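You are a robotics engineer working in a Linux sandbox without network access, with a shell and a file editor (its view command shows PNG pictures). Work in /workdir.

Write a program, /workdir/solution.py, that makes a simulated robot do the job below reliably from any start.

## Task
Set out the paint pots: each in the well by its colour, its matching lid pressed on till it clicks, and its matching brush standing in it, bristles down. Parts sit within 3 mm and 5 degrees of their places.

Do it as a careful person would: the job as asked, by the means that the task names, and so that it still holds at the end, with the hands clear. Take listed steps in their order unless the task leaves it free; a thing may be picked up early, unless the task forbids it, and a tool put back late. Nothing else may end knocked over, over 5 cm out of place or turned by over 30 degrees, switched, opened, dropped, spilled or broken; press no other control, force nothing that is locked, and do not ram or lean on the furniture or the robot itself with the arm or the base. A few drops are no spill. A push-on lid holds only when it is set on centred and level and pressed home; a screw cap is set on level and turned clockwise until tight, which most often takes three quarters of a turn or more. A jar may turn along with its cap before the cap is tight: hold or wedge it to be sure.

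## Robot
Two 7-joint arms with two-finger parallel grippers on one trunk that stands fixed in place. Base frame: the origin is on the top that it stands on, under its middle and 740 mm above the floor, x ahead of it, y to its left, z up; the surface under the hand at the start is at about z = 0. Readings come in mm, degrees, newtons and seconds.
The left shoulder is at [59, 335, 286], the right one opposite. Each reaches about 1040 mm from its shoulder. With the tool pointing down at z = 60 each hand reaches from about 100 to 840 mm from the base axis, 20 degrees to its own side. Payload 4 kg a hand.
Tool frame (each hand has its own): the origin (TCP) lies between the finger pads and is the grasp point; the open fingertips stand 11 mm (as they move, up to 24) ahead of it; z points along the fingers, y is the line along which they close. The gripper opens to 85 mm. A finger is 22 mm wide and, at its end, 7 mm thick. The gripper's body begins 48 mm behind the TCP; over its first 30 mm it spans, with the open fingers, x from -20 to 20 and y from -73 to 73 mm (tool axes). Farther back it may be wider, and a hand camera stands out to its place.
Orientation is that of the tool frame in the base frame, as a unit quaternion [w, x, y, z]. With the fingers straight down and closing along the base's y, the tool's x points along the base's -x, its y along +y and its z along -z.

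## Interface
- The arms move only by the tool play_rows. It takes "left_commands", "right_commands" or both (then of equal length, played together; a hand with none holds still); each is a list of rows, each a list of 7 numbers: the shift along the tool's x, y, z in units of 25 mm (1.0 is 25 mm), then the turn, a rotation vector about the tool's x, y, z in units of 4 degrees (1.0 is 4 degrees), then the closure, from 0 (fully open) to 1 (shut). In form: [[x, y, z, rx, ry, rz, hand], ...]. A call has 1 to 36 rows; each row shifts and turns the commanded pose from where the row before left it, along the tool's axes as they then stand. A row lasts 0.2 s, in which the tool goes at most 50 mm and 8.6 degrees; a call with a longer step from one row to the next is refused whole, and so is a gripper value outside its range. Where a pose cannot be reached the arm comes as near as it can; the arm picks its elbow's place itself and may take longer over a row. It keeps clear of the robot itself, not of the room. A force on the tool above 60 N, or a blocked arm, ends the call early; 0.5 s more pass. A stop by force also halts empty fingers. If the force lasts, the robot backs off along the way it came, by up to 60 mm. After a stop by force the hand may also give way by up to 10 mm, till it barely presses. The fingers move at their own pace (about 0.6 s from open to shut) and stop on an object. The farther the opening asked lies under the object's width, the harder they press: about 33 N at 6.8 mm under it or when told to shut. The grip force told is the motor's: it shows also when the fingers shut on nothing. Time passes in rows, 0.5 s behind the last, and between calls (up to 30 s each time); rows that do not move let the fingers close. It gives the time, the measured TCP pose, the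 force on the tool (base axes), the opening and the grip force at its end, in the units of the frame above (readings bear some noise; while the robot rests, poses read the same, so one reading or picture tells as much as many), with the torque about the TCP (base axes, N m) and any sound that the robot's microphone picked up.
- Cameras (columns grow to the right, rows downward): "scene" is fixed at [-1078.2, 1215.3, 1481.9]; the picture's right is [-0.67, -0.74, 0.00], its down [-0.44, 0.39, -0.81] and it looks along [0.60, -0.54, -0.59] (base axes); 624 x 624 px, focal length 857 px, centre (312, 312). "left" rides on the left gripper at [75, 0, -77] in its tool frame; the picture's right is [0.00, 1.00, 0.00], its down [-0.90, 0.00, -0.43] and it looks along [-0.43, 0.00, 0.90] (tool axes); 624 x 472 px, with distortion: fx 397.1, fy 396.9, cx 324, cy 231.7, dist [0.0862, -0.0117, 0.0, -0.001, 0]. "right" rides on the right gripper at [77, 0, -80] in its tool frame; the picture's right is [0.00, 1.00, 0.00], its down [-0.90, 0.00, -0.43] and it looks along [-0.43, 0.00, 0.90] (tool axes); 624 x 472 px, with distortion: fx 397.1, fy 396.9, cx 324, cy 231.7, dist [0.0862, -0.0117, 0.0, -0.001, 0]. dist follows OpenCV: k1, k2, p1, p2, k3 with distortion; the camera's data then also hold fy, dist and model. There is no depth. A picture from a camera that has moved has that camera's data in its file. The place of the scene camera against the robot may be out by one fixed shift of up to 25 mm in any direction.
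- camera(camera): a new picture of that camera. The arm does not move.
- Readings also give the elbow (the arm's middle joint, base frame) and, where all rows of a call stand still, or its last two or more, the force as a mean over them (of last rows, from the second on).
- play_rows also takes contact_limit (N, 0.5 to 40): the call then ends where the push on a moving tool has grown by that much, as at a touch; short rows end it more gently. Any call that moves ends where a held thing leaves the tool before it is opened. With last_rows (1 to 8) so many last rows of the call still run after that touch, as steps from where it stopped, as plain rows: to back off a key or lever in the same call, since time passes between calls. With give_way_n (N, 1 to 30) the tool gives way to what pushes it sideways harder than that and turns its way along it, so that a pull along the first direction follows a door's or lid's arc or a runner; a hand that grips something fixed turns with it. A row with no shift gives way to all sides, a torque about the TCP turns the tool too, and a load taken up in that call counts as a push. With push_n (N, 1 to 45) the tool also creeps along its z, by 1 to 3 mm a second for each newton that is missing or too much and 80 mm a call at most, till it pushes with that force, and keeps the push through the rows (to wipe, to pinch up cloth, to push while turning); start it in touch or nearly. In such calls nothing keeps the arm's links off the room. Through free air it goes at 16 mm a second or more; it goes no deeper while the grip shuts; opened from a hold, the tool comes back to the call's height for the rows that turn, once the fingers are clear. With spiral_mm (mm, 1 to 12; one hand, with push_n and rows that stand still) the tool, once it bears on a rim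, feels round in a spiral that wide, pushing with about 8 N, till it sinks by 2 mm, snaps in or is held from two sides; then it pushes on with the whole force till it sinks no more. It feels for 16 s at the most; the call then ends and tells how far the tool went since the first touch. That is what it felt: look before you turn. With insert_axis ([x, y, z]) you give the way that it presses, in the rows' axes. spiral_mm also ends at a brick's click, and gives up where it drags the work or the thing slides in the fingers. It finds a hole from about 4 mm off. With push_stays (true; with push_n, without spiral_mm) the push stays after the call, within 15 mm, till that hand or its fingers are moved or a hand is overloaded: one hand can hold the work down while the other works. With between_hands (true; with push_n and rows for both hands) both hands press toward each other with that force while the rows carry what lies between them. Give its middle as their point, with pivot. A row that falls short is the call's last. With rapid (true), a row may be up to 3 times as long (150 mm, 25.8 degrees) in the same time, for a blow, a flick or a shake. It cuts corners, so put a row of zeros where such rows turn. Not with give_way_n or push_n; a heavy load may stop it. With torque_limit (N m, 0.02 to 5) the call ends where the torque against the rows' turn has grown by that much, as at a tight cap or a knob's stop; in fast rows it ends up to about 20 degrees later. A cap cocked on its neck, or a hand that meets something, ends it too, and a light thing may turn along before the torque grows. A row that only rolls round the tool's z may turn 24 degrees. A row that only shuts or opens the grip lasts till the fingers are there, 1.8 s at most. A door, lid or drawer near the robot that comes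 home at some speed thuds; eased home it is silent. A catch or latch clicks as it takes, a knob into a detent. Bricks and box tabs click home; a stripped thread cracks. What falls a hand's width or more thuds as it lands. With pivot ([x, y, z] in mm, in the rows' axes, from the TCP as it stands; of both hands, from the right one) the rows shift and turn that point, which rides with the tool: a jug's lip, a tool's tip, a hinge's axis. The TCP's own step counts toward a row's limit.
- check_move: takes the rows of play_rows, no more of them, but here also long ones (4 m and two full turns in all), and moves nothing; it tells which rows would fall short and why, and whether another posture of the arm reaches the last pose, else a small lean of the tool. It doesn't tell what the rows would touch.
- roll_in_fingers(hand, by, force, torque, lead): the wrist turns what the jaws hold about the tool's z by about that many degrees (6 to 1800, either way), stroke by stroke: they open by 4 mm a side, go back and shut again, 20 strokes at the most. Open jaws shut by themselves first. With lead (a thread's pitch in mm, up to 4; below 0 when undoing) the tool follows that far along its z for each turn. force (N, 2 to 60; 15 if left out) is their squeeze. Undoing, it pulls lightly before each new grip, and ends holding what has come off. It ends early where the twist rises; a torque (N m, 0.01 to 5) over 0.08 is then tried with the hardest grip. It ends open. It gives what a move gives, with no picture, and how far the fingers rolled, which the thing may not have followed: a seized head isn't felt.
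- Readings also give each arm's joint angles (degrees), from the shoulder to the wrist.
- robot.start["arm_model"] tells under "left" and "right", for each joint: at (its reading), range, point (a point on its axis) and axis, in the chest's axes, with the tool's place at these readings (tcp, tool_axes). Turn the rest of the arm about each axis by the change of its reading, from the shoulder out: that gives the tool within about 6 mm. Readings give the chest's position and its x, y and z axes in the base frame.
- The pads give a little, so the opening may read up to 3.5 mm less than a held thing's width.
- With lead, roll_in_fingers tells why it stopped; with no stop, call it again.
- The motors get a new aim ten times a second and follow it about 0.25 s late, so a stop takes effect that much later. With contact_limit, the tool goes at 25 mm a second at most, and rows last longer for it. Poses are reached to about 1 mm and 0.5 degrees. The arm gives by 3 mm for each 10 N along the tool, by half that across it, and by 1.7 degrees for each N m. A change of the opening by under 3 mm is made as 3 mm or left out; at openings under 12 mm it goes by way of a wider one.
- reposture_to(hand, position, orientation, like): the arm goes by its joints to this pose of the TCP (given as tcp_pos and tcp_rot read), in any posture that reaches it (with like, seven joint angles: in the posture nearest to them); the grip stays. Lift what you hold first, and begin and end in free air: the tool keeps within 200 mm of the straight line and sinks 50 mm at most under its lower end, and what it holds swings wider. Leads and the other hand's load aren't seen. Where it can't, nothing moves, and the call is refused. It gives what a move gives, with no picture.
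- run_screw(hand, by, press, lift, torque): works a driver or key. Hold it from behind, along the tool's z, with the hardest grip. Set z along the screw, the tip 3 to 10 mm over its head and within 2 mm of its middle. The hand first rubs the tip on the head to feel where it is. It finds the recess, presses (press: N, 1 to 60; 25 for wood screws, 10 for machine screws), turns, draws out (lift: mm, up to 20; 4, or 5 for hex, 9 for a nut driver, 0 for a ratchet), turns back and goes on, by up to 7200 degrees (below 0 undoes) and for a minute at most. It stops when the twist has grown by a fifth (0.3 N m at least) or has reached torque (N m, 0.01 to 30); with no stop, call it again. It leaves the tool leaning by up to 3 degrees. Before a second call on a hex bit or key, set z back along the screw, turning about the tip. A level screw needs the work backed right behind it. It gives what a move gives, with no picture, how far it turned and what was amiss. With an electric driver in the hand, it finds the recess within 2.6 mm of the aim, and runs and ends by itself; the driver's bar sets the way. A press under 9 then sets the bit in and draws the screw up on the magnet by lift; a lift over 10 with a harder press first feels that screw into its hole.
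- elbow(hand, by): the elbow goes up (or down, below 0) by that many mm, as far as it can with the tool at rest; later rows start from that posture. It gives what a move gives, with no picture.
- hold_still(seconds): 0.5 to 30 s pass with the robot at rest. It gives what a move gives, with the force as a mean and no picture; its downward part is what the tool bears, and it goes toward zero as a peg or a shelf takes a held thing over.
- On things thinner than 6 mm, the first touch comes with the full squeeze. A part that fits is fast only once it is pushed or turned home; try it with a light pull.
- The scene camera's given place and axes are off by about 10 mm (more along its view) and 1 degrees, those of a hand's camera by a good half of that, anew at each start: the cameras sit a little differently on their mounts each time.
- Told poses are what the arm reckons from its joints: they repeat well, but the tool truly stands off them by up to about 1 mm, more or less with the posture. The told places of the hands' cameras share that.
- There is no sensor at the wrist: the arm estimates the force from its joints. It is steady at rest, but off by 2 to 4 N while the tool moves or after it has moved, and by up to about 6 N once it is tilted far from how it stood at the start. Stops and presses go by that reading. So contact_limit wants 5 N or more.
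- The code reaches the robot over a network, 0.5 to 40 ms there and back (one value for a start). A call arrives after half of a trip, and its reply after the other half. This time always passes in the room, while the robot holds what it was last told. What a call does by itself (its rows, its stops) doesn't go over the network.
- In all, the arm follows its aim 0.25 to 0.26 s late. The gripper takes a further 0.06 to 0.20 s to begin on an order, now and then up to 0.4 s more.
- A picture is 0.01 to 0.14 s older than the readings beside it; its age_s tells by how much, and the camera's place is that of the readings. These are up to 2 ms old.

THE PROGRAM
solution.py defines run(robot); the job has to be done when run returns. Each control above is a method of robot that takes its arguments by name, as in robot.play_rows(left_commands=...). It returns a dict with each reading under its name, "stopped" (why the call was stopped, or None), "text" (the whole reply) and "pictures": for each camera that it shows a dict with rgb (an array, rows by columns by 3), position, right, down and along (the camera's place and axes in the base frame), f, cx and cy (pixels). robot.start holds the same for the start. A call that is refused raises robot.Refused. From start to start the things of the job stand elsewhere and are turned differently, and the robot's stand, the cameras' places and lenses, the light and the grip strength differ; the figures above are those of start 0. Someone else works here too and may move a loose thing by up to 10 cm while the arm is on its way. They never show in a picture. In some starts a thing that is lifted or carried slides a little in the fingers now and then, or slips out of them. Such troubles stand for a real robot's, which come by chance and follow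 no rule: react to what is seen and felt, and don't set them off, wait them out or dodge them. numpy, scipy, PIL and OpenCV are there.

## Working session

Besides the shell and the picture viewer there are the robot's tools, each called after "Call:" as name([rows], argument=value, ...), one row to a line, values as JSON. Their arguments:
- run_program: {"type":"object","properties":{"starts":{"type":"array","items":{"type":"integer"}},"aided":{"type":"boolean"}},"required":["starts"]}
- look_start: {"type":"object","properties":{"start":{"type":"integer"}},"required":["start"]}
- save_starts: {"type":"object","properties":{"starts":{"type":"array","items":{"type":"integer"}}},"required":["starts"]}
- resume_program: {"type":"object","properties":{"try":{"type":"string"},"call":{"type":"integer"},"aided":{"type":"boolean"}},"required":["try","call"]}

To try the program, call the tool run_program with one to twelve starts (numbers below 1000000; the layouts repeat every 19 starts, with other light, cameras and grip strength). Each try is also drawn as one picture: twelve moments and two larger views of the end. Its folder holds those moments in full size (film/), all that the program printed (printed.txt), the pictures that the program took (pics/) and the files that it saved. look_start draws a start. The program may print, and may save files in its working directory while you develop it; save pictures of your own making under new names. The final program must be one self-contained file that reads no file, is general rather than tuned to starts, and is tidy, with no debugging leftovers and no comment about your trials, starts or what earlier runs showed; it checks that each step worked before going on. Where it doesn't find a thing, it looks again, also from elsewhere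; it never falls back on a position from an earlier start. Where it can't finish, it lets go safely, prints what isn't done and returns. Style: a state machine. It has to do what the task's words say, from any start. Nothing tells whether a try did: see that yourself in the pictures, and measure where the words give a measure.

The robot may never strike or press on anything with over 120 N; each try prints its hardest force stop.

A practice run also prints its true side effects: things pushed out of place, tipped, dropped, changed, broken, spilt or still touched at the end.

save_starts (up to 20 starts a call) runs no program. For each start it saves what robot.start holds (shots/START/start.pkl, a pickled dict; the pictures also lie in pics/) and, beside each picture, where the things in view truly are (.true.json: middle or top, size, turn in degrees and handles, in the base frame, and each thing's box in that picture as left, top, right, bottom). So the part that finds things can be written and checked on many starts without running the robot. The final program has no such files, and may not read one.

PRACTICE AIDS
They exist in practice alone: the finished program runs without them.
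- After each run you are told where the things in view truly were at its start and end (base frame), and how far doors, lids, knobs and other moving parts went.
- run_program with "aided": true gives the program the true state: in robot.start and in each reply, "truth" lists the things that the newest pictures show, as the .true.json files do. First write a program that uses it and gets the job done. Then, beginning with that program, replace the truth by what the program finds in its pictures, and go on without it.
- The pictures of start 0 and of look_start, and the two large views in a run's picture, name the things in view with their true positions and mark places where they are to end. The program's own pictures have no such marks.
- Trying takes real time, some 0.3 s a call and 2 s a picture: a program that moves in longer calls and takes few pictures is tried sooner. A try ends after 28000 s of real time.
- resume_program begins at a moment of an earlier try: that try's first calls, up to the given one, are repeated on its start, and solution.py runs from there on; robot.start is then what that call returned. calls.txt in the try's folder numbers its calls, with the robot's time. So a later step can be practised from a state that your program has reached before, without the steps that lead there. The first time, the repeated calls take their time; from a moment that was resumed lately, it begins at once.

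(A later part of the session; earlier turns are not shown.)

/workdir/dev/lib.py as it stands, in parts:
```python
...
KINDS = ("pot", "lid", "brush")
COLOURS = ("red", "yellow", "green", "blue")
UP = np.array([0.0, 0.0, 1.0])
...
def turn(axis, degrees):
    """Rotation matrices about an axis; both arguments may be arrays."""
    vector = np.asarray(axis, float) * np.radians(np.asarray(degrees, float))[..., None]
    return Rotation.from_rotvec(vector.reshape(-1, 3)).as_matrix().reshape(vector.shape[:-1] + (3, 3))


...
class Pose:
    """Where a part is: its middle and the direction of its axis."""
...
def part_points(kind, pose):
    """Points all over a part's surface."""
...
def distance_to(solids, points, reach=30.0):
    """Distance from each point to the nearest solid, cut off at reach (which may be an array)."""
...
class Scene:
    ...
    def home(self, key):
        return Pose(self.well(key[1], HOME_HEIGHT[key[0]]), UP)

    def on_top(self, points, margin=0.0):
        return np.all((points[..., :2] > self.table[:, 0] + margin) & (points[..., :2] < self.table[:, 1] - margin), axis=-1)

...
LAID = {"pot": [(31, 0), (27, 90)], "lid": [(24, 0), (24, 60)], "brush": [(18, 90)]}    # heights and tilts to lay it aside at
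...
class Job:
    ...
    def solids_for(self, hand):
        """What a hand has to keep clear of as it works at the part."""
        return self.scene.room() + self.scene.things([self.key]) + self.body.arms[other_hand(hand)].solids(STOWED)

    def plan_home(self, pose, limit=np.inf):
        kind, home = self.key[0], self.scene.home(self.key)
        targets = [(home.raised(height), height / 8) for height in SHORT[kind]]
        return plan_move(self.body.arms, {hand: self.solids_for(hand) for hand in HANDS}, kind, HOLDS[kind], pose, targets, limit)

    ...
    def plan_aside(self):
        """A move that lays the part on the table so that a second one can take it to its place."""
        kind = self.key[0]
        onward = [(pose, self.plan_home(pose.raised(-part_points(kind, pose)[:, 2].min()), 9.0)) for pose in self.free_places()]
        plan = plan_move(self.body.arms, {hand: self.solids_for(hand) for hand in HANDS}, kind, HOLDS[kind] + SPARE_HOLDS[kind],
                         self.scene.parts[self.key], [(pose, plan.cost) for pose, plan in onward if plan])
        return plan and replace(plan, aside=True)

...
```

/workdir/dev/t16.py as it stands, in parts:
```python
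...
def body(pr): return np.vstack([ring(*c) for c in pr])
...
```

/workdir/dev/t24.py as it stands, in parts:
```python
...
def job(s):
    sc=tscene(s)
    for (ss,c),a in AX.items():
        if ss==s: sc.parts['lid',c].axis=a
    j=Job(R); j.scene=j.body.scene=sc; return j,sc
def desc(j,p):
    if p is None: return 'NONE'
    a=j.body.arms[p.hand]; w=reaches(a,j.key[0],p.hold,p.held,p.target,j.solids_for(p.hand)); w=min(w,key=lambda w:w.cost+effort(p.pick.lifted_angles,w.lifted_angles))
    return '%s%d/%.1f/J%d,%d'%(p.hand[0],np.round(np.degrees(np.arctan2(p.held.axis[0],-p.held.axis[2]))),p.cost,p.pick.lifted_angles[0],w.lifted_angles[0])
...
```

```bash
cd /workdir; cat dev/s4_vision.py
```

```text
# ---------------------------------------------------------------- pictures, and fitting outlines to them

RED, YELLOW, GREEN, BLUE, WOOD, WHITE, TABLE, OTHER = range(8)
HOLLOW = -1         # not a colour: an opening, which is darker than what is round it


def classify(rgb):
    """A label for each pixel of a picture that is scaled so that the table top is (1, 1, 1)."""
    hue, saturation, value = cv2.split(cv2.cvtColor(cv2.GaussianBlur(rgb, (0, 0), 0.8), cv2.COLOR_RGB2HSV))
    hue = (hue + 30) % 360 - 30
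    labels = np.full(hue.shape, OTHER, np.uint8)
    labels[(saturation < 0.15) & (value > 0.35) & (value < 1.6)] = TABLE
    labels[(saturation < 0.26) & (saturation > 0.06) & (value > 1.2) & (hue > -10) & (hue < 70)] = WHITE
    labels[(saturation > 0.26) & (hue > 13) & (hue < 38) & (value > 0.2)] = WOOD
    for label, low, high, least in ((RED, -20, 11, 0.45), (YELLOW, 36.5, 60, 0.66), (GREEN, 64, 138, 0.3), (BLUE, 218, 256, 0.3)):
        labels[(hue > low) & (hue < high) & (saturation > least) & (value > 0.06)] = label
    return labels


def table_colour(rgb):
    pixels = rgb[:280:4, ::4].reshape(-1, 3).astype(float)
    return np.median(pixels[pixels.min(axis=1) > 0.7 * pixels.max(axis=1)], axis=0)


def sample(image, pixels):
    pixels = pixels.astype(np.float32)
    return cv2.remap(image, pixels[..., 0], pixels[..., 1], cv2.INTER_LINEAR)


def in_sight(eye, points, solids):
    """Whether the way from each point to the eye is free of the solids."""
    way = points[..., None, :] + np.geomspace(0.008, 0.85, 24)[:, None] * (eye - points)[..., None, :]
    return distance_to(solids, way, 1.0).min(axis=-1) > -1


@dataclass
class Piece:
    """A convex piece of a thing, with the label of its colour.  A mark lies on the thing's surface."""
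    points: np.ndarray
    label: int = None
    mark: bool = False
    cone: float = 180.0         # it can be seen from within this angle of the thing's axis
    reach: float = np.inf       # a faint edge is looked for within so many pixels only


class Camera:
    """What is learnt of a hand's camera: its colour cast, and how it sits off its told place."""

    def __init__(self):
        self.grey = None
        self.error = np.zeros(6)


class Picture:
    def __init__(self, shot, camera, tcp, tool, opening, arms=()):
        if camera.grey is None:
            camera.grey = table_colour(shot["rgb"])
        self.camera, self.tcp, self.tool, self.arms = camera, tcp, tool, list(arms)
        self.told = np.array(shot["position"]), np.array([shot["right"], shot["down"], shot["along"]])
        self.focal, self.middle = np.array([shot["f"], shot.get("fy", shot["f"])]), np.array([shot["cx"], shot["cy"]])
        matrix = np.array([[self.focal[0], 0, shot["cx"]], [0, self.focal[1], shot["cy"]], [0, 0, 1]])
        lens = np.array(shot.get("dist", np.zeros(5)), float)
        self.rgb = cv2.undistort((shot["rgb"] / camera.grey).astype(np.float32), matrix, lens)
        self.frame = cv2.undistort(np.ones(self.rgb.shape[:2], np.float32), matrix, lens) > 0.99
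        self.labels, self.opening = classify(self.rgb), opening
        self.settle()

    def placed(self, error):
        position, axes = self.told
        return position + error[:3] @ axes, turn(error[3:], 1.0).T @ axes

    def settle(self):
        """Takes up the camera's latest calibration, and marks what the fingers leave clear."""
        self.position, self.axes = self.placed(self.camera.error)
        self.clear = self.frame.copy()
        tip, y = fingertip(self.opening), self.opening / 2
        for side in (-1, 1):
            for corners in (grid([-12.0, 12.0], [y - 0.5, y + 9], [tip + 1.5, tip - 40]),
                            grid([-10.0, 10.0], [y + 5, y + 16], [tip - 4, tip - 40]),
                            grid([-16.0, 16.0], [y, y + 34], [tip - 36, tip - 56])):
                self.clear &= ~self.region([self.tcp + (np.transpose(corners) * [1, side, 1]) @ self.tool.T], 1)

    def project(self, local):
        """Pixels of points that are given in the camera's axes."""
        return local[..., :2] / np.maximum(local[..., 2:], 5.0) * self.focal + self.middle

    def pixels(self, points):
        return self.project((points - self.position) @ self.axes.T)

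    def at_height(self, pixels, height):
        rays = np.append((pixels - self.middle) / self.focal, np.ones(np.shape(pixels)[:-1] + (1,)), axis=-1) @ self.axes
        return self.position + rays * ((height - self.position[2]) / np.minimum(rays[..., 2], -1e-3))[..., None]

    def shows(self, pixels):
        column, row = np.moveaxis(np.round(pixels).astype(int), -1, 0)
        inside = (column > 1) & (column < self.clear.shape[1] - 2) & (row > 1) & (row < self.clear.shape[0] - 2)
        return inside & self.clear[row * inside, column * inside]

    def region(self, bodies, grow=0):
        """The pixels that convex bodies cover."""
        mask = np.zeros(self.labels.shape, np.uint8)
        for points in bodies:
            local = (points - self.position) @ self.axes.T
            front, behind = local[local[:, 2] > 10], local[local[:, 2] <= 10][:, None]
            cuts = behind + (front - behind) * (10 - behind[..., 2:]) / (front - behind)[..., 2:]
            if len(front):
                pixels = self.project(np.vstack([front, cuts.reshape(-1, 3)]))
                cv2.fillConvexPoly(mask, cv2.convexHull(np.round(pixels * 4).astype(np.int32)), 1, shift=2)
        return cv2.dilate(mask, np.ones((2 * grow + 1, 2 * grow + 1), np.uint8)) > 0

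    def outline(self, pieces, origin, rotation, solids):
        """For each piece, the points of its outline that can be seen, with their pixels and normals."""
        pieces = [q for q in pieces if angle(-origin - rotation @ q.points.mean(axis=0), rotation[:, 2]) <= q.cone]
        hulls = []
        for piece in pieces:
            pixels = self.project(origin + piece.points @ rotation.T)
            order = cv2.convexHull(pixels.astype(np.float32), returnPoints=False)[:, 0]
            sides = np.roll(pixels[order], -1, axis=0) - pixels[order]
            hulls.append((piece.points[order], pixels[order], sides, unit(sides[:, ::-1] * [1, -1])))
        for piece, (corners, _, sides, normals) in zip(pieces, hulls):
            ends = np.cumsum(np.minimum(np.linalg.norm(sides, axis=1), 500) + 1e-6)
            place = np.interp(np.arange(0, ends[-1] - 1, max(3.0, ends[-1] / 150)), np.r_[0, ends], np.arange(len(ends) + 1))
            k, share = place.astype(int), place[:, None] % 1
            points = corners[k] * (1 - share) + corners[(k + 1) % len(corners)] * share
            local = origin + points @ rotation.T
            pixels = self.project(local)
            keep = (local[:, 2] > 20) & self.shows(pixels - 3 * normals[k]) & self.shows(pixels + 3 * normals[k])
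            for other, (_, around, _, outward) in zip(pieces, hulls):
                if other is not piece and not piece.mark:
                    keep &= (pixels @ outward.T - np.sum(around * outward, axis=1)).max(axis=1) > 3
            keep[keep] = in_sight(self.position, self.position + local[keep] @ self.axes, [*solids, *self.arms])
            yield piece, points[keep], pixels[keep], normals[k][keep]

    def edges(self, pieces, origin, rotation, reach, solids):
        """Looks along each outline's normals for its edge: points, edge pixels, normals, and which were found."""
        steps = np.arange(-reach - 5, reach + 5.1, 0.5)
        nearness = (np.abs(steps) <= reach) * (1 - 0.15 * np.abs(steps) / reach)
        result = [(np.zeros((0, 3)), np.zeros((0, 2)), np.zeros((0, 2)), np.zeros(0, bool))]
        for piece, points, pixels, normals in self.outline(pieces, origin, rotation, solids):
            if not len(points) or reach > piece.reach:
                continue
            line, rows = pixels[:, None] + steps[:, None] * normals[:, None], np.arange(len(points))
            colours = sum(sample(self.rgb, line + k * normals[:, None, ::-1] * [1, -1]) for k in (-1.3, 0, 1.3)) / 3
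            slope = np.roll(colours, 2, axis=1) - np.roll(colours, -2, axis=1)
            least = 0.02 + 0.06 * np.linalg.norm(colours[:, len(steps) // 2], axis=1)
            strength = (-1.7 * slope.mean(axis=2) if piece.label == HOLLOW else np.linalg.norm(slope, axis=2)) * nearness
            found = strength.max(axis=1) > least
            if piece.label not in (None, HOLLOW):
                # The edge of the piece's colour is taken.  Where there is none, as before a thing of the
                # same colour or where the surface mirrors its surroundings, any edge close by will do.
                member = np.float32(self.labels == piece.label)
                found &= (reach <= 5) & (sample(member, pixels[:, None] - [[4], [8], [14]] * normals[:, None]).max(axis=1) > 0.5)
                member = sample(member + np.float32(0.5) * ((self.labels <= BLUE) & (piece.label > BLUE)), line)
                contrast = sum(np.roll(member, k, axis=1) - np.roll(member, -k, axis=1) for k in (2, 4, 6)) / 3
                best = (contrast * nearness).argmax(axis=1)
                inner, outer = colours[rows, best - 5], colours[rows, best + 5]
                step = inner - outer                    # less most of what mere shading can do
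                step -= 0.7 * unit(inner) * np.sum(unit(inner) * step, axis=1, keepdims=True)
                coloured = contrast[rows, best] > 0.6
                strength[coloured] = (np.einsum("nkc,nc->nk", slope, step) * (np.abs(steps - steps[best, None]) <= 2.5))[coloured]
                found |= coloured
            best = np.clip(strength.argmax(axis=1), 1, len(steps) - 2)
            before, peak, after = (strength[rows, best + k] for k in (-1, 0, 1))
            shift = steps[best] + 0.25 * np.clip((after - before) / np.maximum(2 * peak - before - after, 1e-6), -1, 1)
            edge = pixels + shift[:, None] * normals
            result.append((points, edge, normals, found & self.shows(edge + 2 * normals)))
        return [np.concatenate(column) for column in zip(*result)]


def fit(pictures, pieces, view, start, spread, ranges, solids=()):
    """Fits a thing's outline to pictures.  view(x, picture) gives the thing's origin and axes in the camera's.

    x is held near start by spread; ranges are the search ranges of the rounds in pixels.  Returns x
    and, for each picture, how many outline points it shows and how many of those lie on an edge.
    """
    size, count = len(start), len(pictures)
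    sway = 0.7 if count > 1 else 1e-3           # each picture's told place is a little off
    start, spread = np.r_[start, np.zeros(3 * count)], np.r_[spread, np.full(3 * count, sway)]

    def seen(x, k):
        origin, rotation = view(x[:size], pictures[k])
        return origin + x[size + 3 * k:size + 3 * k + 3], rotation

    def misses(x, k):
        points, edge, normals, found = edges[k]
        origin, rotation = seen(x, k)
        return np.sum((pictures[k].project(origin + points[found] @ rotation.T) - edge[found]) * normals[found], axis=1)

    x, nudges = start.copy(), np.eye(len(start)) * 0.01
    for reach in ranges:
        edges = [pictures[k].edges(pieces, *seen(x, k), reach, solids) for k in range(count)]
        for scale in (reach / 2, reach / 4, reach / 4):
            normal, gradient = np.diag(2.0 / spread ** 2), 2.0 * (x - start) / spread ** 2
            for k in range(count):
                free = np.r_[:size, size + 3 * k:size + 3 * k + 3]
                miss = misses(x, k)
                rate = np.array([misses(x + nudges[j], k) - miss for j in free]) / 0.01
                weighted = rate / (1 + (miss / scale) ** 2)
                normal[np.ix_(free, free)] += weighted @ rate.T
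                gradient[free] += weighted @ miss
            x = x - np.linalg.solve(normal, gradient)
    return x[:size], np.array([(len(edges[k][0]), np.sum(np.abs(misses(x, k)) < 1.3)) for k in range(count)]).reshape(-1, 2)


def in_camera(position, axes, origin, rotation):
    return axes @ (origin - position), axes @ rotation


def standing(place, picture):
    return in_camera(picture.position, picture.axes, np.r_[place[:2], 0.0], turn(UP, place[2]))


def ring(height, radius, middle=(0.0, 0.0)):
    t = np.linspace(0, 2 * np.pi, 48, endpoint=False)
    return np.c_[np.c_[np.cos(t), np.sin(t)] * radius + middle, np.full(len(t), height)]


def cuboid(xs, ys, zs):
    return np.transpose(grid(xs, ys, zs)).astype(float)


def blobs(mask, least):
    count, labels, stats, _ = cv2.connectedComponentsWithStats(mask.astype(np.uint8))
    return [np.argwhere(labels == k)[:, ::-1] for k in range(1, count) if stats[k, cv2.CC_STAT_AREA] >= least]


# ---------------------------------------------------------------- the tray and the other furniture

def dots(scene):
    return [Piece(ring(TRAY_TOP, DOT_SIZE, (DOT_OFFSET, y)), COLOURS.index(c), True) for c, y in scene.wells.items()]


def openings(kind, height=0.0, middle=(0.0, 0.0)):
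    """The marks on an upright part: a pot's opening, or the hole and the mouth of a lid's funnel."""
    circles = {"pot": [(30.2, 22.8, HOLLOW, 75, np.inf)], "lid": [(11.6, 7.3, HOLLOW, 42, np.inf), (22.5, 18.8, None, 70, 5)]}
    return [Piece(ring(height + along, radius, middle), label, True, cone, reach)
            for along, radius, label, cone, reach in circles.get(kind, [])]


def tray_marks(scene):
    """The marks on the tray that can be seen, with the openings of the parts that are set in it."""
    marks = dots(scene) + [Piece(cuboid([TRAY_NEAR, TRAY_FAR], [-TRAY_HALF, TRAY_HALF], [TRAY_TOP]), None, True)]
    for colour, y in scene.wells.items():
        top = next((kind for kind in KINDS[::-1] if (kind, colour) in scene.done), None)
        if top is None:
            marks.append(Piece(ring(TRAY_TOP, WELL_RADIUS, (0, y)), None, True))
        else:
            marks += openings(top, HOME_HEIGHT[top], (0, y))
    return marks


def find_tray(picture, scene):
    """Looks for four colour spots in a row, and notes the tray's place and which well is which."""
    spots = []
    for label in range(4):
        for blob in blobs((picture.labels == label) & picture.clear, 100):
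            points = picture.at_height(blob, TRAY_TOP)[:, :2]
            if np.all(np.abs(2 * np.sqrt(np.linalg.eigvalsh(np.cov(points.T))) - DOT_SIZE) < 5):
                spots.append((label, points.mean(axis=0)))
    offsets = (np.arange(4) - 1.5) * WELL_PITCH
    for row in combinations(sorted(spots, key=lambda spot: spot[1][1]), 4):
        labels, points = [spot[0] for spot in row], np.array([spot[1] for spot in row])
        middle, direction = points.mean(axis=0), unit(points[-1] - points[0])
        if len(set(labels)) == 4 and np.abs(points - middle - np.outer(offsets, direction)).max() < 10:
            place = np.r_[middle, np.degrees(np.arctan2(-direction[0], direction[1]))]
            scene.tray = np.r_[on_table(place, (-DOT_OFFSET, 0, 0))[:2], place[2]]
            scene.wells = {COLOURS[label]: y for label, y in zip(labels, offsets)}
            return True
    return False


def calibrate(pictures, scene, tray_spread):
    """Fits the tray's place and one camera's error to its pictures.  Returns the share of edges that agree."""
    def view(x, picture):
        return in_camera(*picture.placed(x[3:]), np.r_[x[:2], 0.0], turn(UP, x[2]))

    camera, spread = pictures[0].camera, np.r_[tray_spread, 6, 6, 6, 0.7, 0.7, 0.7]
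    x, _ = fit(pictures, dots(scene), view, np.r_[scene.tray, camera.error], spread, (28, 14, 7))
    x, support = fit(pictures, tray_marks(scene), view, x, spread, (4, 3, 2, 2))
    scene.tray, camera.error = x[:3], x[3:]
    for picture in pictures:
        picture.settle()
    return support[:, 1] / np.maximum(support[:, 0], 1)


def register(picture, scene, solids):
    """Shifts a picture's place so that it shows the tray where the tray is.  Returns the shift."""
    def view(x, _):
        return in_camera(picture.position + x, picture.axes, np.r_[scene.tray[:2], 0.0], turn(UP, scene.tray[2]))

    shift, support = fit([picture], tray_marks(scene), view, np.zeros(3), [1.5, 1.5, 1.5], (8, 4, 2), solids)
    shift *= support[0, 1] > 30
    picture.position = picture.position + shift
    return shift


class Map:
    """Views of the table from above, pieced together from pictures."""
    CELL = 4.0

    def __init__(self, pictures):
        self.pictures = pictures
        self.x, self.y = np.arange(-200, 1000, self.CELL), np.arange(-1000, 900, self.CELL)
        self.cells = np.stack(np.meshgrid(self.x, self.y, [0.0], indexing="ij"), axis=-1)[:, :, 0]

    def view(self, label, height):
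        """From 1 where all pictures show the label at that height to -1 where none does; paint does not count."""
        total, count = 0.0, 0.5
        for picture in self.pictures:
            votes = np.where(picture.labels == label, 1.0, -1.0) * (picture.clear & (picture.labels > BLUE))
            votes = sample(votes.astype(np.float32), picture.pixels(self.cells + height * UP))
            total, count = total + votes, count + np.abs(votes)
        return total / count

    def extent(self, inside):
        """The least and greatest x and y of the rectangle round a point that takes in the most table top."""
        top = np.maximum(self.view(TABLE, 0.0) + np.maximum(self.view(WHITE, 0.0), 0), -0.5) - 0.02
        bounds = np.add.outer(inside[:2], [-300.0, 300.0])
        for k in (0, 1, 0):
            values, others = (self.x, self.y) if k == 0 else (self.y, self.x)
            strip = np.compress((others > bounds[1 - k, 0]) & (others < bounds[1 - k, 1]), top, axis=1 - k)
            total, before = np.cumsum(strip.sum(axis=1 - k)), values < inside[k]
            bounds[k] = values[before][total[before].argmin()], values[~before][total[~before].argmax()]
        return bounds

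    def search(self, view, patches, yaws):
        """The place at which patches (solid, weight) agree best with a view, and how well (up to 1)."""
        half = 60
        offsets = self.cells[:2 * half + 1, :2 * half + 1] - self.cells[half, half] + UP
        best = (-np.inf, None)
        for yaw in yaws:
            kernel = sum(weight * (Box((0, 0, yaw), (*low, 0), (*high, 2)).distance(offsets) < 0) for low, high, weight in patches)
            score = cv2.filter2D(view, -1, (kernel / np.abs(kernel).sum()).astype(np.float32), borderType=cv2.BORDER_CONSTANT)
            i, j = np.unravel_index(score.argmax(), score.shape)
            if score[i, j] > best[0]:
                best = score[i, j], np.array([self.x[i], self.y[j], yaw])
        return best


def leaflet_sheet():
    return np.array([(LEAFLET_LEAN * h, y, LEAFLET_HIGH * h) for h in (0, 1) for y in (-LEAFLET_HALF, LEAFLET_HALF)])


def find_furniture(pictures, scene):
    """Notes the table's edges and the places of the leaflet, the lid block and the brush rest."""
    def refined(score, place, pieces, solids):
        if score < 0.3:
            return None
        near = [p for p in pictures if p.shows(p.pixels(on_table(place, np.vstack([q.points for q in pieces])))).any()]
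        return fit(near, pieces, standing, place, [8, 8, 3], (10, 6, 3), solids)[0]

    plan = Map(pictures)
    scene.table = plan.extent(scene.tray)
    within = scene.on_top(plan.cells)
    foot = [((0, -LEAFLET_HALF), (40, LEAFLET_HALF), 2), ((-20, -LEAFLET_HALF - 25), (40, LEAFLET_HALF + 25), -1)]
    found = plan.search(plan.view(WHITE, 0.0) * within, foot, np.arange(-45, 46, 3))
    scene.leaflet = refined(*found, [Piece(leaflet_sheet(), WHITE)], [])
    scene.block = scene.rest = None
    x, y, z = np.array(REST_SIZE) / [2, 2, 1]
    rest = [cuboid([-x, x], [-y, y], [0, REST_PLATE])]
    rest += [cuboid([s - 5, s + 5], [-y, y], [0, z]) for s in (-REST_RAIL, REST_RAIL)]
    x, y, z = np.array(BLOCK_SIZE) / [2, 2, 1]
    for name, bodies in (("block", [cuboid([-x, x], [-y, y], [0, z])]), ("rest", rest)):
        solids, corner = scene.furniture(), np.vstack(bodies).max(axis=0)
        view = plan.view(WOOD, corner[2] * 0.6)
        view[distance_to(solids, plan.cells + UP, 10.0) < 4] = -0.3
        patches = [(-corner[:2], corner[:2], 2), (-corner[:2] - 14, corner[:2] + 14, -1)]
        found = plan.search(np.where(within, view, -1), patches, np.arange(-90, 90, 3))
        setattr(scene, name, refined(*found, [Piece(body, WOOD) for body in bodies], solids))


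# ---------------------------------------------------------------- the parts in the pictures

# The painted pieces of each part as (along, radius), and the ways it can lie as (height, tilt).
PROFILE = {
    "pot": [[(-30, 23.4), (-27.9, 24.75), (27.9, 24.75), (30, 23.4)]],
    "lid": [[(9.3, 28.2), (21.5, 28.2), (22.5, 27.2)], [(-22.5, 8.8), (9.3, 8.8)]],
    "brush": [[(-35, 5.5), (50, 5.5), (78, 4), (80, 2.5)]],
}
RESTING = {
    "pot": [(30, 0), (25, 90), (30, 180)],
    "lid": [(22.5, 0), (28.5, 0), (20, 60), (29, 90), (22.5, 180)],
    "brush": [(24, 90), (5.5, 90), (33.5, 90), (43.5, 90)],
}


def part_pieces(key):
    def turned(profile):
        return np.vstack([ring(along, radius) for along, radius in profile])

    pieces = [Piece(turned(profile), COLOURS.index(key[1])) for profile in PROFILE[key[0]]] + openings(key[0])
    if key[0] == "brush":
        pieces += [Piece(turned([(-59, 5.3), (-35, 5.3)])), Piece(turned([(-80, 2), (-76, 4), (-68, 5.2), (-59, 4.6)]), WOOD)]
    return pieces


def part_bodies(kind, pose):
    """The whole part as convex bodies, for masking it in pictures."""
    return [pose.centre + piece.points @ swing(UP, pose.axis).T for piece in part_pieces((kind, COLOURS[0]))]


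def measure(key, pose, pictures, solids, spread, reach=8, hinge=None, squeeze=0.0):
    """Fits a part to the pictures.  Returns its pose and how well they bear it out (0 to 1).

    spread is for its shift, its tilt about the hinge (a level one if none is given), and its swing;
    reach is the search range in pixels, and squeeze the share by which it is narrowed along the hinge.
    """
    hinge = across(pose.axis)[0] if hinge is None else hinge
    turns, upright = np.array([hinge, np.cross(pose.axis, hinge)]), swing(UP, pose.axis)
    upright -= squeeze * np.outer(hinge, hinge @ upright)

    def view(x, picture):
        return in_camera(picture.position, picture.axes, pose.centre + x[:3], turn(x[3:] @ turns, 1.0) @ upright)

    results = []
    for ranges in ((reach, reach / 2 + 2, 5, 3, 2), (5, 4, 3, 2)):
        x, support = fit(pictures, part_pieces(key), view, np.zeros(5), spread, ranges, solids)
        shown, agreeing = support.sum(axis=0)
        results.append((Pose(pose.centre + x[:3], turn(x[3:] @ turns, 1.0) @ pose.axis), agreeing / (shown + 5)))
        if not 0.25 < results[0][1] < 0.85:
            break
    return max(results, key=lambda result: result[1])


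def settled(kind, pose):
    """A measured pose, made exact where it is near to one of the ways in which the part rests."""
    for height, tilt in RESTING[kind]:
        if abs(pose.tilt() - tilt) < 3 and abs(pose.centre[2] - height) < 2.7:
            return Pose(np.r_[pose.centre[:2], height], turn(across(pose.axis)[0], tilt) @ UP)
    return pose


def printed(scene):
    """The colour spots on the tray's top and side, and the leaflet with its drawings, as convex bodies."""
    bodies = [on_table(scene.tray, dot.points) for dot in dots(scene)]
    bodies += [on_table(scene.tray, dot.points[:, ::-1] * [0, 1, 1] + [TRAY_NEAR, 0, 58]) for dot in dots(scene)]
    return bodies + ([] if scene.leaflet is None else [on_table(scene.leaflet, leaflet_sheet())])


def shows_change(picture, scene):
    """Whether a picture shows paint or wood on the table where none is known to be."""
    known = printed(scene) + [body for key, pose in scene.parts.items() for body in part_bodies(key[0], pose)]
    known += [solid.corners() for solid in scene.furniture()]
    scale = picture.position[2] / picture.focal[0]
    strange = (picture.labels <= WOOD) & picture.clear & ~picture.region(known, int(5 / scale) + 1)
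    points = picture.at_height(np.argwhere(cv2.erode(strange.astype(np.uint8), np.ones((3, 3), np.uint8)))[:, ::-1], 0.0)
    return scene.on_top(points, 15).sum() * scale ** 2 > 150


def patches(picture, key, scene):
    """The patches of a part's colour that nothing else accounts for, each as its pixels."""
    known = printed(scene) + [body for other, pose in scene.parts.items() if other[1] == key[1] and other != key
                              for body in part_bodies(other[0], pose)]
    mask = (picture.labels == COLOURS.index(key[1])) & picture.clear & ~picture.region(known, 2)
    return blobs(cv2.morphologyEx(mask.astype(np.uint8), cv2.MORPH_CLOSE, np.ones((3, 3))), 100)


def traces(key, pictures, scene):
    """Points on the table where a part's colour shows, the likeliest first."""
    found = [(len(blob), picture.at_height(blob.mean(axis=0), 25.0)) for picture in pictures for blob in patches(picture, key, scene)]
    points = []
    for _, point in sorted(found, key=lambda trace: -trace[0]):
        if scene.on_top(point) and all(np.linalg.norm(point - other) > 70 for other in points):
            points.append(point)
    return points


def ways_to_lie(kind, anyhow):
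    """Heights of a part's middle and its axes: as it rests by itself, or anyhow, as after a fall."""
    ways = [(height, tilt, yaw) for height, tilt in RESTING[kind] for yaw in (range(0, 360, 6) if tilt % 180 else [0])]
    if anyhow:
        for tilt in range(0, 181, 10):
            depth = -part_points(kind, Pose(0 * UP, turn([0, 1, 0], tilt) @ UP))[:, 2].min()
            ways += product(depth + np.arange(0, 85, 14), [tilt], range(0, 360, 12) if tilt % 180 else [0])
    height, tilt, yaw = np.transpose(ways)
    return height, turn(UP, yaw) @ turn([0, 1, 0], tilt)


def guesses(picture, key, scene, anyhow):
    """Poses of a part, each with its misfit in mm, whose outlines are like a patch of its colour."""
    heights, frames = ways_to_lie(key[0], anyhow)
    points = np.vstack([ring(*circle)[::3] for profile in PROFILE[key[0]] for circle in profile]) @ frames.transpose(0, 2, 1)
    compass, found = ring(0, 1)[::2, :2], []
    for blob in patches(picture, key, scene):
        middle = np.tile(blob.mean(axis=0), (len(frames), 1))
        for _ in range(2):
            centres = picture.at_height(middle, heights)
            excess = (blob @ compass.T).max(axis=0) - (picture.pixels(centres[:, None] + points) @ compass.T).max(axis=1)
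            shift = excess @ compass * 2 / len(compass)
            middle += shift
        misfit = np.sqrt(np.mean((excess - shift @ compass.T) ** 2, axis=1))
        misfit *= np.linalg.norm(centres - picture.position, axis=1) / picture.focal[0]
        found += [(misfit[k], Pose(centres[k], frames[k, :, 2])) for k in np.flatnonzero((misfit < 6) & scene.on_top(centres))]
    return found


def rests(kind, pose, solids, sunk):
    """Whether a part could lie so: on something, and no deeper inside anything than sunk."""
    a, b, _ = SHAPE[kind][0]
    points = part_points(kind, pose)
    borne = min(points[:, 2].min(), distance_to(solids, points).min()) < 5
    return borne and distance_to(solids, pose.at(np.linspace(a, b, 81)[:, None])).min() > -sunk


def nearest(pictures, point):
    """The pictures that show a point, from the nearest on."""
    return sorted((p for p in pictures if p.shows(p.pixels(point))), key=lambda p: np.linalg.norm(p.position - point))[:4]


def locate(key, pictures, scene, anyhow=False):
    """The pose of a loose part that the pictures bear out best, and how well (None if it is not seen)."""
    solids, tried, best = scene.things(without=[key]), [], (None, 0.0)
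    poses = [(-1.0, scene.parts[key])] if key in scene.parts else []
    poses += [guess for picture in pictures for guess in guesses(picture, key, scene, anyhow)]
    for misfit, pose in sorted(poses, key=lambda guess: guess[0]):
        if len(tried) == (40 if anyhow else 6) or best[1] > 0.92:
            break
        if any(np.linalg.norm(pose.centre - old.centre) < 12 and angle(pose.axis, old.axis) < (15 if anyhow else 35) for old in tried):
            continue
        if misfit >= 0 and not rests(key[0], pose, solids, 25 if anyhow else 3.5):
            continue
        tried.append(pose)
        near = nearest(pictures, pose.centre)
        if near:
            spread = [10] * 5 if anyhow else [10, 10, 2, 3, 3 if pose.tilt() % 180 < 1 else 10]
            fitted, score = measure(key, pose, near, solids, spread, 14 if anyhow else 8)
            score -= 0.02 * max(abs(fitted.centre[2] - pose.centre[2]) - 2.5 * spread[2], 0)
            if score > best[1]:
                best = fitted, score
    return best


def seated(key, pictures, scene):
    """The pose of a part that is at or near its place, and how well the pictures bear it out."""
    home, best = scene.home(key), (None, 0.0)
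    near, foot, brush = nearest(pictures, home.centre), SHAPE[key[0]][-1][0], key[0] == "brush"
    solids = scene.things([key] + [("pot", key[1])] * (key[0] == "lid"))
    for tilt, yaw in [(0, 0), *product((3, 6) if brush else (), range(0, 360, 45))]:
        if near and best[1] < 0.8:
            axis = turn(UP, yaw) @ turn([0, 1, 0], tilt) @ UP
            found = measure(key, Pose(home.at(foot) - foot * axis, axis), near, solids, [3, 3, 0.7 if brush else 3, 3, 3], 14)
            best = max(best, found, key=lambda result: result[1])
    return best
```

```bash
cd /workdir; cat dev/dbg.py dev/x2.py dev/t31.py dev/ld.py dev/sm.py dev/snap.py; ls /tmp/ax.pkl; ls runs
```

```text
# ---- development logging only
import pickle,time,traceback,sys
_LOG=open('log.txt','w'); _shots=[]; _job=[None]
def L(*a): print(*a,file=_LOG,flush=True)
np.set_printoptions(precision=1,suppress=True,linewidth=200)
_NAME={'pot':'paint pot','lid':'funnel lid','brush':'chubby brush'}
_truth={}
def _tr(r):
    for t in (r.get('truth') or []):
        if isinstance(t,dict) and 'name' in t: _truth[t['name']]=t
def _wrap(cls,name,after):
    f=getattr(cls,name)
    def g(self,*a,**k):
        r=f(self,*a,**k); after(self,r,*a,**k); return r
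    setattr(cls,name,g)
_n=[0]
def _call(self,r,control,**k):
    _n[0]+=1; R=self.readings; h=k.get('hand') or ('left' if 'left_commands' in k else 'right' if 'right_commands' in k else None)
    if control=='hold_still': return
    extra=[l for l in R['text'].split('\n') if any(w in l for w in ('heard','reach','felt','spiral','sank','slid','left the'))]
    L(f"  #{_n[0]} t{R['clock']:.0f} {control[:4]} {h[0]}",{a:b for a,b in k.items() if a in('contact_limit','push_n','spiral_mm','give_way_n')} or '',self.pose(h)[0],'F',self.force(h),'w',self.opening(h),R[h+'_grip_force'],R['stopped'] or '',*extra)
_wrap(Body,'call',_call)
class _Rob:
    def __init__(s,r): s.r=r; s.start=r.start; s.Refused=r.Refused
    def __getattr__(s,n): return getattr(s.r,n)
    def camera(s,camera):
        r=s.r.camera(camera=camera); _n[0]+=1; _truth.clear(); _tr(r); s.last=r; return r
def _pic(self,p,hand):
    p.n=_n[0]; _shots.append(dict(n=p.n,hand=hand,shot=self.robot.last['pictures'][hand],pose=(p.tcp,p.tool),opening=p.opening,error=p.camera.error.copy(),grey=p.camera.grey,truth=dict(_truth),angles={h:self.angles(h) for h in HANDS}))
    _shots[-1]['shot']={k:v for k,v in _shots[-1]['shot'].items() if k!='rgb'}
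    p.truth=dict(_truth)
_wrap(Body,'picture',_pic)
_measure=measure; _mlog=[]
def measure(key,pose,pictures,*a,**k):
    r=_measure(key,pose,pictures,*a,**k); who=sys._getframe(1).f_code.co_name
    up=[sys._getframe(i).f_code.co_name for i in (2,3)]
    if 'map' not in up and pictures and (r[1]>.5 or who not in('locate','inspect','seated')) and not (who=='locate' and 'search' in up and r[1]<.65):
        t=pictures[-1].truth.get(key[1]+' '+_NAME[key[0]])
        L(f'   {who} {key} pics',[p.n for p in pictures],'at',r[0].centre,'ax',np.round(r[0].axis*57.3,1),'moved',r[0].centre-pose.centre,f'{angle(r[0].axis,pose.axis):.1f} score {r[1]:.2f}',*(['ERR',r[0].centre-t['centre'],'tilt',t['tilt']] if t else []))
        _mlog.append((who,key,pose,r,[(p.n,p.position) for p in pictures]))
    return r
_register=register
def register(p,*a):
    r=_register(p,*a); L('   register',p.n,r); return r
_sc=shows_change
def shows_change(p,s):
    r=_sc(p,s)
    if r: L('   CHANGE in',p.n)
    return r
_snaps=[]; _RESUME=None
def _enc(o):
    if isinstance(o,(Pose,Plan,Reach,Hold,Scene,Camera)): return ('@',type(o).__name__,_enc(dict(o.__dict__)))
    if isinstance(o,np.ndarray): return o.copy()
    if isinstance(o,(Counter,set)): return o.copy()
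    if isinstance(o,(list,tuple)): return type(o)(_enc(x) for x in o)
    if isinstance(o,dict): return {k:_enc(v) for k,v in o.items()}
    return o
def _dec(o):
    if isinstance(o,tuple) and len(o)==3 and isinstance(o[0],str) and o[0]=='@':
        r=object.__new__(globals()[o[1]]); r.__dict__.update(_dec(o[2])); return r
    if isinstance(o,Counter): return o
    if isinstance(o,(list,tuple)): return type(o)(_dec(x) for x in o)
    if isinstance(o,dict): return {k:_dec(v) for k,v in o.items()}
    return o
def _snap(j,state):
    b=j.body
    return dict(n=_n[0],state=state,key=j.key,clock=b.readings['clock'],job=_enc({k:v for k,v in j.__dict__.items() if k not in('body','views','survey','visits')}),
                body=_enc({k:v for k,v in b.__dict__.items() if k in('aim','goal','load','cameras','clicked')}),readings={k:v for k,v in b.readings.items() if k not in('pictures','truth')})
for _s in State:
    if _s is not State.END:
        def _mk(f,n):
            def g(self):
                L(n.upper(),self.key if n not in('choose',) else '',f'cpu {time.process_time():.0f}')
                _snaps.append(_snap(self,n))
                try: r=f(self)
                except Setback as e: L('  SETBACK',e); raise
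                if n=='calibrate': L(self.scene.tray,[c.error for c in self.body.cameras.values()])
                if n=='map': L(self.scene.table.ravel(),self.scene.block,self.scene.rest,self.scene.leaflet,{k[1][0]+k[0]:(np.round(p.centre).tolist(),int(p.tilt())) for k,p in self.scene.parts.items() if k not in self.scene.done})
                if n=='find' and r is State.PICK: p=self.plan; L('   plan',p.hand,p.hold.along,p.hold.depth,'lean',np.round(np.degrees(np.arctan2(p.held.axis[0],-p.held.axis[2]))),'cost',round(p.cost,1),'to',p.target.centre)
                return r
            return g
        setattr(Job,_s.name.lower(),_mk(getattr(Job,_s.name.lower()),_s.name.lower()))
def _main(job): job.run()
def run(robot):
    rob=_Rob(robot)
    if _RESUME:
        import base64,zlib
        s=pickle.loads(zlib.decompress(base64.b64decode(_RESUME))); rob.start={**s['readings'],**robot.start}; _n[0]=s['n']
        L('RESUME',s['state'],s['key'],s['clock'],robot.start.get('clock'))
    job=_job[0]=Job(rob)
    if _RESUME:
        job.__dict__.update(_dec(s['job'])); job.body.__dict__.update(_dec(s['body'])); job.body.scene=job.scene
        job.calibrate=lambda: (job.__dict__.pop('calibrate'),State[s['state'].upper()])[1]
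    try: _main(job)
    finally:
        def plain(o):
            if isinstance(o,Pose): return {'centre':o.centre,'axis':o.axis}
            if isinstance(o,(list,tuple)): return type(o)(plain(x) for x in o)
            if isinstance(o,dict): return {k:plain(v) for k,v in o.items()}
            return o
        pickle.dump(plain(dict(shots=_shots,mlog=_mlog,scene=job.scene.__dict__)),open('dbg.pkl','wb')); pickle.dump(_snaps,open('snaps.pkl','wb'))
_lg=Body.let_go
def _let(self,hand,opening):
    _lg(self,hand,opening); j=_job[0]
    if j.key[0]=='brush':
        r=self.robot.hold_still(seconds=0.5); _n[0]+=1; T={t.get('name'):t for t in r.get('truth') or []}
        t,p=T.get(j.key[1]+' chubby brush'),T.get(j.key[1]+' funnel lid')
        if t and p: L('   AFTER','stand' if opening==52 else 'release',f"{int(t['centre'][0]-p['centre'][0])},{int(t['centre'][1]-p['centre'][1])}t{t['tilt']}")
Body.let_go=_let
# dev only: lets one pot, one lid and one brush fall on the way
_x={}
_leg=Body.leg
def _legx(self,hand,angles,position,axes):
    if not _x:
        _x['rng']=r=np.random.default_rng(int(abs(self.robot.start['right_tcp_pos'][0]*10+self.robot.start['left_tcp_pos'][1]*100)))
        _x['todo']={(k,COLOURS[r.integers(4)]) for k in KINDS}
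    if self.load[hand] and self.load[hand][0] in _x['todo']:
        key=self.load[hand][0]; _x['todo'].discard(key); f=np.clip(_x['rng'].uniform(-.2,1.1),0,1)
        q=self.angles(hand)+f*(angles-self.angles(hand)); t,R,_,_=self.arms[hand].forward(q[None])
        if f>0: _leg(self,hand,q,t[0],R[0])
        a=self.aim[hand]; self.grip(hand,85); self.call('hold_still',seconds=2); self.grip(hand,a)
        T={t.get('name'):t for t in self.readings.get('truth') or []}.get(key[1]+' '+_NAME[key[0]])
        L('   AFTER DROP',key[1][0]+key[0]+f'@{f:.1f}:'+(f"{T['centre']}t{T['tilt']}".replace(' ','').replace('.0','') if T else '?'))
        raise Setback('sabotage')
    return _leg(self,hand,angles,position,axes)
Body.leg=_legx
from t24 import *
rng=np.random.default_rng(int(sys.argv[1]))
for kind,z,tilt in [('lid',22.5,180),('lid',22.5,180),('pot',30,180),('pot',25,90),('pot',25,90),('pot',25,90),('brush',5.5,90),('brush',5.5,90),('lid',29,90)]:
    s=rng.integers(19); j,sc=job(s); t0=time.time(); j.key=key=kind,'green'
    for k in KINDS[:KINDS.index(kind)]:
        for cc in COLOURS: sc.parts[k,cc]=sc.home((k,cc))
    while 1:
        p=Pose(np.array([rng.uniform(120,560),rng.uniform(-450,450),z]),turn(UP,rng.uniform(0,360))@turn([0,1,0],tilt)@UP)
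        g=distance_to(j.solids_for('left')[1:]+[j.body.arms['left'].column],part_points(kind,p),200.).min()
        if g>3 and sc.on_top(p.centre,50): break
    sc.parts[key]=p; a=j.plan_home(p); b=None if a else j.plan_aside()
    print(s,kind,tilt,np.round(p.centre[:2]),'gap %.0f'%g,desc(j,a),desc(j,b) if not a else '',b and (b.hold.along,b.hold.depth,round(b.target.tilt())),round(time.time()-t0),flush=True)
from lib import *
import pickle,glob,time,sys
np.set_printoptions(precision=0,suppress=True,linewidth=200)
src=open('/workdir/dev/dbg.py').read(); exec(src[src.index('def _dec'):src.index('def _snap(')])
def load(run,pick):
    S=pickle.load(open(sorted(glob.glob('/workdir/runs/'+run+'*'))[-1]+'/snaps.pkl','rb')); s=pick(S)
    class R: start={**S[0]['readings'],**s['readings']}
    j=Job(R); j.__dict__.update(_dec(s['job'])); j.body.__dict__.update(_dec(s['body'])); j.body.scene=j.scene; return j,j.body
# sm.py RUNPREFIX : compact summary of each run's log
import sys,glob,re
for d in sorted(sum((glob.glob('/workdir/runs/'+a+'*') for a in sys.argv[1:]),[])):
    try: T=open(d+'/log.txt').read().split('\n')
    except OSError: continue
    n=int(d.split('start')[1]); o=[]; key=''
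    for i,l in enumerate(T):
        m=re.match(r"([A-Z]+) \('(\w+)', '(\w)",l)
        if m: key=m[3]+m[2]
        if l.startswith(('MAP','SEARCH','LAY')): o.append(l.split()[0])
        if 'SETBACK' in l: o.append(f'[{i+1} {key}:{l[10:50]}]')
        if 'AFTER' in l: o.append(('~' if 'stand' in l else key[:2]+':')+l.split()[-1])
        if 'left the' in l and 'play' in l and 'w 4' not in l or 'spiral' in l: o.append(f'<{i+1} {key} '+('spiral' if 'spiral' in l else 'left')+'>')
        if 'thud' in l: o.append(f'<{i+1} thud>')
        m=re.search(r'inspect.*moved \[(.*?)\] ([\d.]+) score ([\d.]+)',l)
        if m and float(m[3])>.7 and (max(abs(float(x)) for x in m[1].split())>4.5 or float(m[2])>4): o.append(f'<{i+1} {key} slid {m[1].split()} {m[2]}>'.replace("'",''))
    print(d.split('/')[-1],f'L{n%19}',*o)
# snap.py RUN            list snapshots;  snap.py RUN n [state]  write dev/res.py for resuming at call n
import sys,glob,pickle,zlib,base64
d=sorted(glob.glob('/workdir/runs/'+sys.argv[1]+'*'))[-1]; S=pickle.load(open(d+'/snaps.pkl','rb'))
if len(sys.argv)==2: print(' | '.join(f"{s['n']} {s['state']} {s['key'][1][0]+s['key'][0] if s['key'] else ''}" for s in S if s['state'] in('find','release','lay','recover','review')))
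else:
    s=[s for s in S if s['n']==int(sys.argv[2]) and (len(sys.argv)<4 or s['state']==sys.argv[3])][-1]
    open('/workdir/dev/res.py','w').write('_RESUME='+repr(base64.b64encode(zlib.compress(pickle.dumps(s))).decode())+'\n')
    print(d,s['n'],s['state'],s['key'],s['clock']); print([l.strip() for l in open(d+'/calls.txt') if abs(int(l.split()[0])-s['n'])<2])
/tmp/ax.pkl
002_start1
004_start16
005_start16
006_start11
007_start0
007_start7
008_start1
008_start10
008_start2
008_start3
008_start4
008_start5
008_start6
008_start8
008_start9
009_start16
010_start16
011_start16
011_start3
012_start111
013_start16
014_start102
015_start102
016_start209
016_start210
016_start213
016_start214
016_start219
016_start222
017_start214
018_start214
019_start230
019_start231
019_start234
019_start236
019_start237
019_start239
020_start240
020_start242
020_start243
020_start244
020_start245
020_start246
020_start255
021_start301
021_start302
021_start303
021_start304
021_start305
021_start306
```

```bash
cd /workdir/dev; cat t24.py; cat ed.py; cat > t32.py <<'E'
from t24 import *
import lib
rng=np.random.default_rng(int(sys.argv[1]))
lib.LAID['lid'].append((29,76))
for kind,z,tilt in [('lid',22.5,180)]*5:
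    s=rng.integers(19); j,sc=job(s); t0=time.time(); j.key=key=kind,'green'
    for k in KINDS[:KINDS.index(kind)]:
        for cc in COLOURS: sc.parts[k,cc]=sc.home((k,cc))
    while 1:
        p=Pose(np.array([rng.uniform(120,560),rng.uniform(-450,450),z]),turn(UP,rng.uniform(0,360))@turn([0,1,0],tilt)@UP)
        g=distance_to(j.solids_for('left')[1:]+[j.body.arms['left'].column],part_points(kind,p),200.).min()
        if g>3 and sc.on_top(p.centre,50): break
    sc.parts[key]=p; a=j.plan_home(p); b=None if a else j.plan_aside()
    print(s,kind,tilt,np.round(p.centre[:2]),'gap %.0f'%g,desc(j,a),desc(j,b) if not a else '',b and (b.hold.along,b.hold.depth,round(b.target.tilt())),round(time.time()-t0),flush=True)
E
timeout 560 python3 t32.py 1
```

```text
import os; os.environ['OMP_NUM_THREADS']='1'; os.environ['OPENBLAS_NUM_THREADS']='1'
from t10 import *
AX=pickle.load(open('/tmp/ax.pkl','rb'))
class R: start=start
def job(s):
    sc=tscene(s)
    for (ss,c),a in AX.items():
        if ss==s: sc.parts['lid',c].axis=a
    j=Job(R); j.scene=j.body.scene=sc; return j,sc
def desc(j,p):
    if p is None: return 'NONE'
    a=j.body.arms[p.hand]; w=reaches(a,j.key[0],p.hold,p.held,p.target,j.solids_for(p.hand)); w=min(w,key=lambda w:w.cost+effort(p.pick.lifted_angles,w.lifted_angles))
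    return '%s%d/%.1f/J%d,%d'%(p.hand[0],np.round(np.degrees(np.arctan2(p.held.axis[0],-p.held.axis[2]))),p.cost,p.pick.lifted_angles[0],w.lifted_angles[0])
if __name__=='__main__':
  for s in map(int,sys.argv[2:]):
    j,sc=job(s); t0=time.time(); o=''
    for kind in KINDS:
        for c in COLOURS:
            j.key=key=kind,c
            if kind in sys.argv[1]: o+=' '+desc(j,j.plan_home(settled(kind,sc.parts[key])))
            sc.parts[key]=sc.home(key)
        o+=' |'
    print(s,o,round(time.time()-t0),flush=True)
def sub(f,*pairs):
    f='/workdir/dev/'+f; s=open(f).read()
    for a,b in pairs:
        assert s.count(a)==1,(f,a,s.count(a))
        s=s.replace(a,b)
    open(f,'w').write(s)
def between(f,a,b,new):
    f='/workdir/dev/'+f; s=open(f).read(); i=s.index(a); j=s.index(b,i+1) if b else len(s)
    open(f,'w').write(s[:i]+new+s[j:])
8 lid 180 [ 538. -320.] gap 9 NONE l135/15.1/J68,-49 (-6, -15, 76) 58
9 lid 180 [179. -87.] gap 43 NONE l135/15.2/J97,-43 (-6, -15, 76) 55
9 lid 180 [552. 415.] gap 145 NONE l-120/14.1/J22,-38 (-6, -15, 76) 55
4 lid 180 [394. 249.] gap 193 NONE r-120/14.5/J35,78 (-6, -15, 76) 60
14 lid 180 [137.  26.] gap 60 NONE l-120/15.0/J19,-46 (-6, -15, 76) 59
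```

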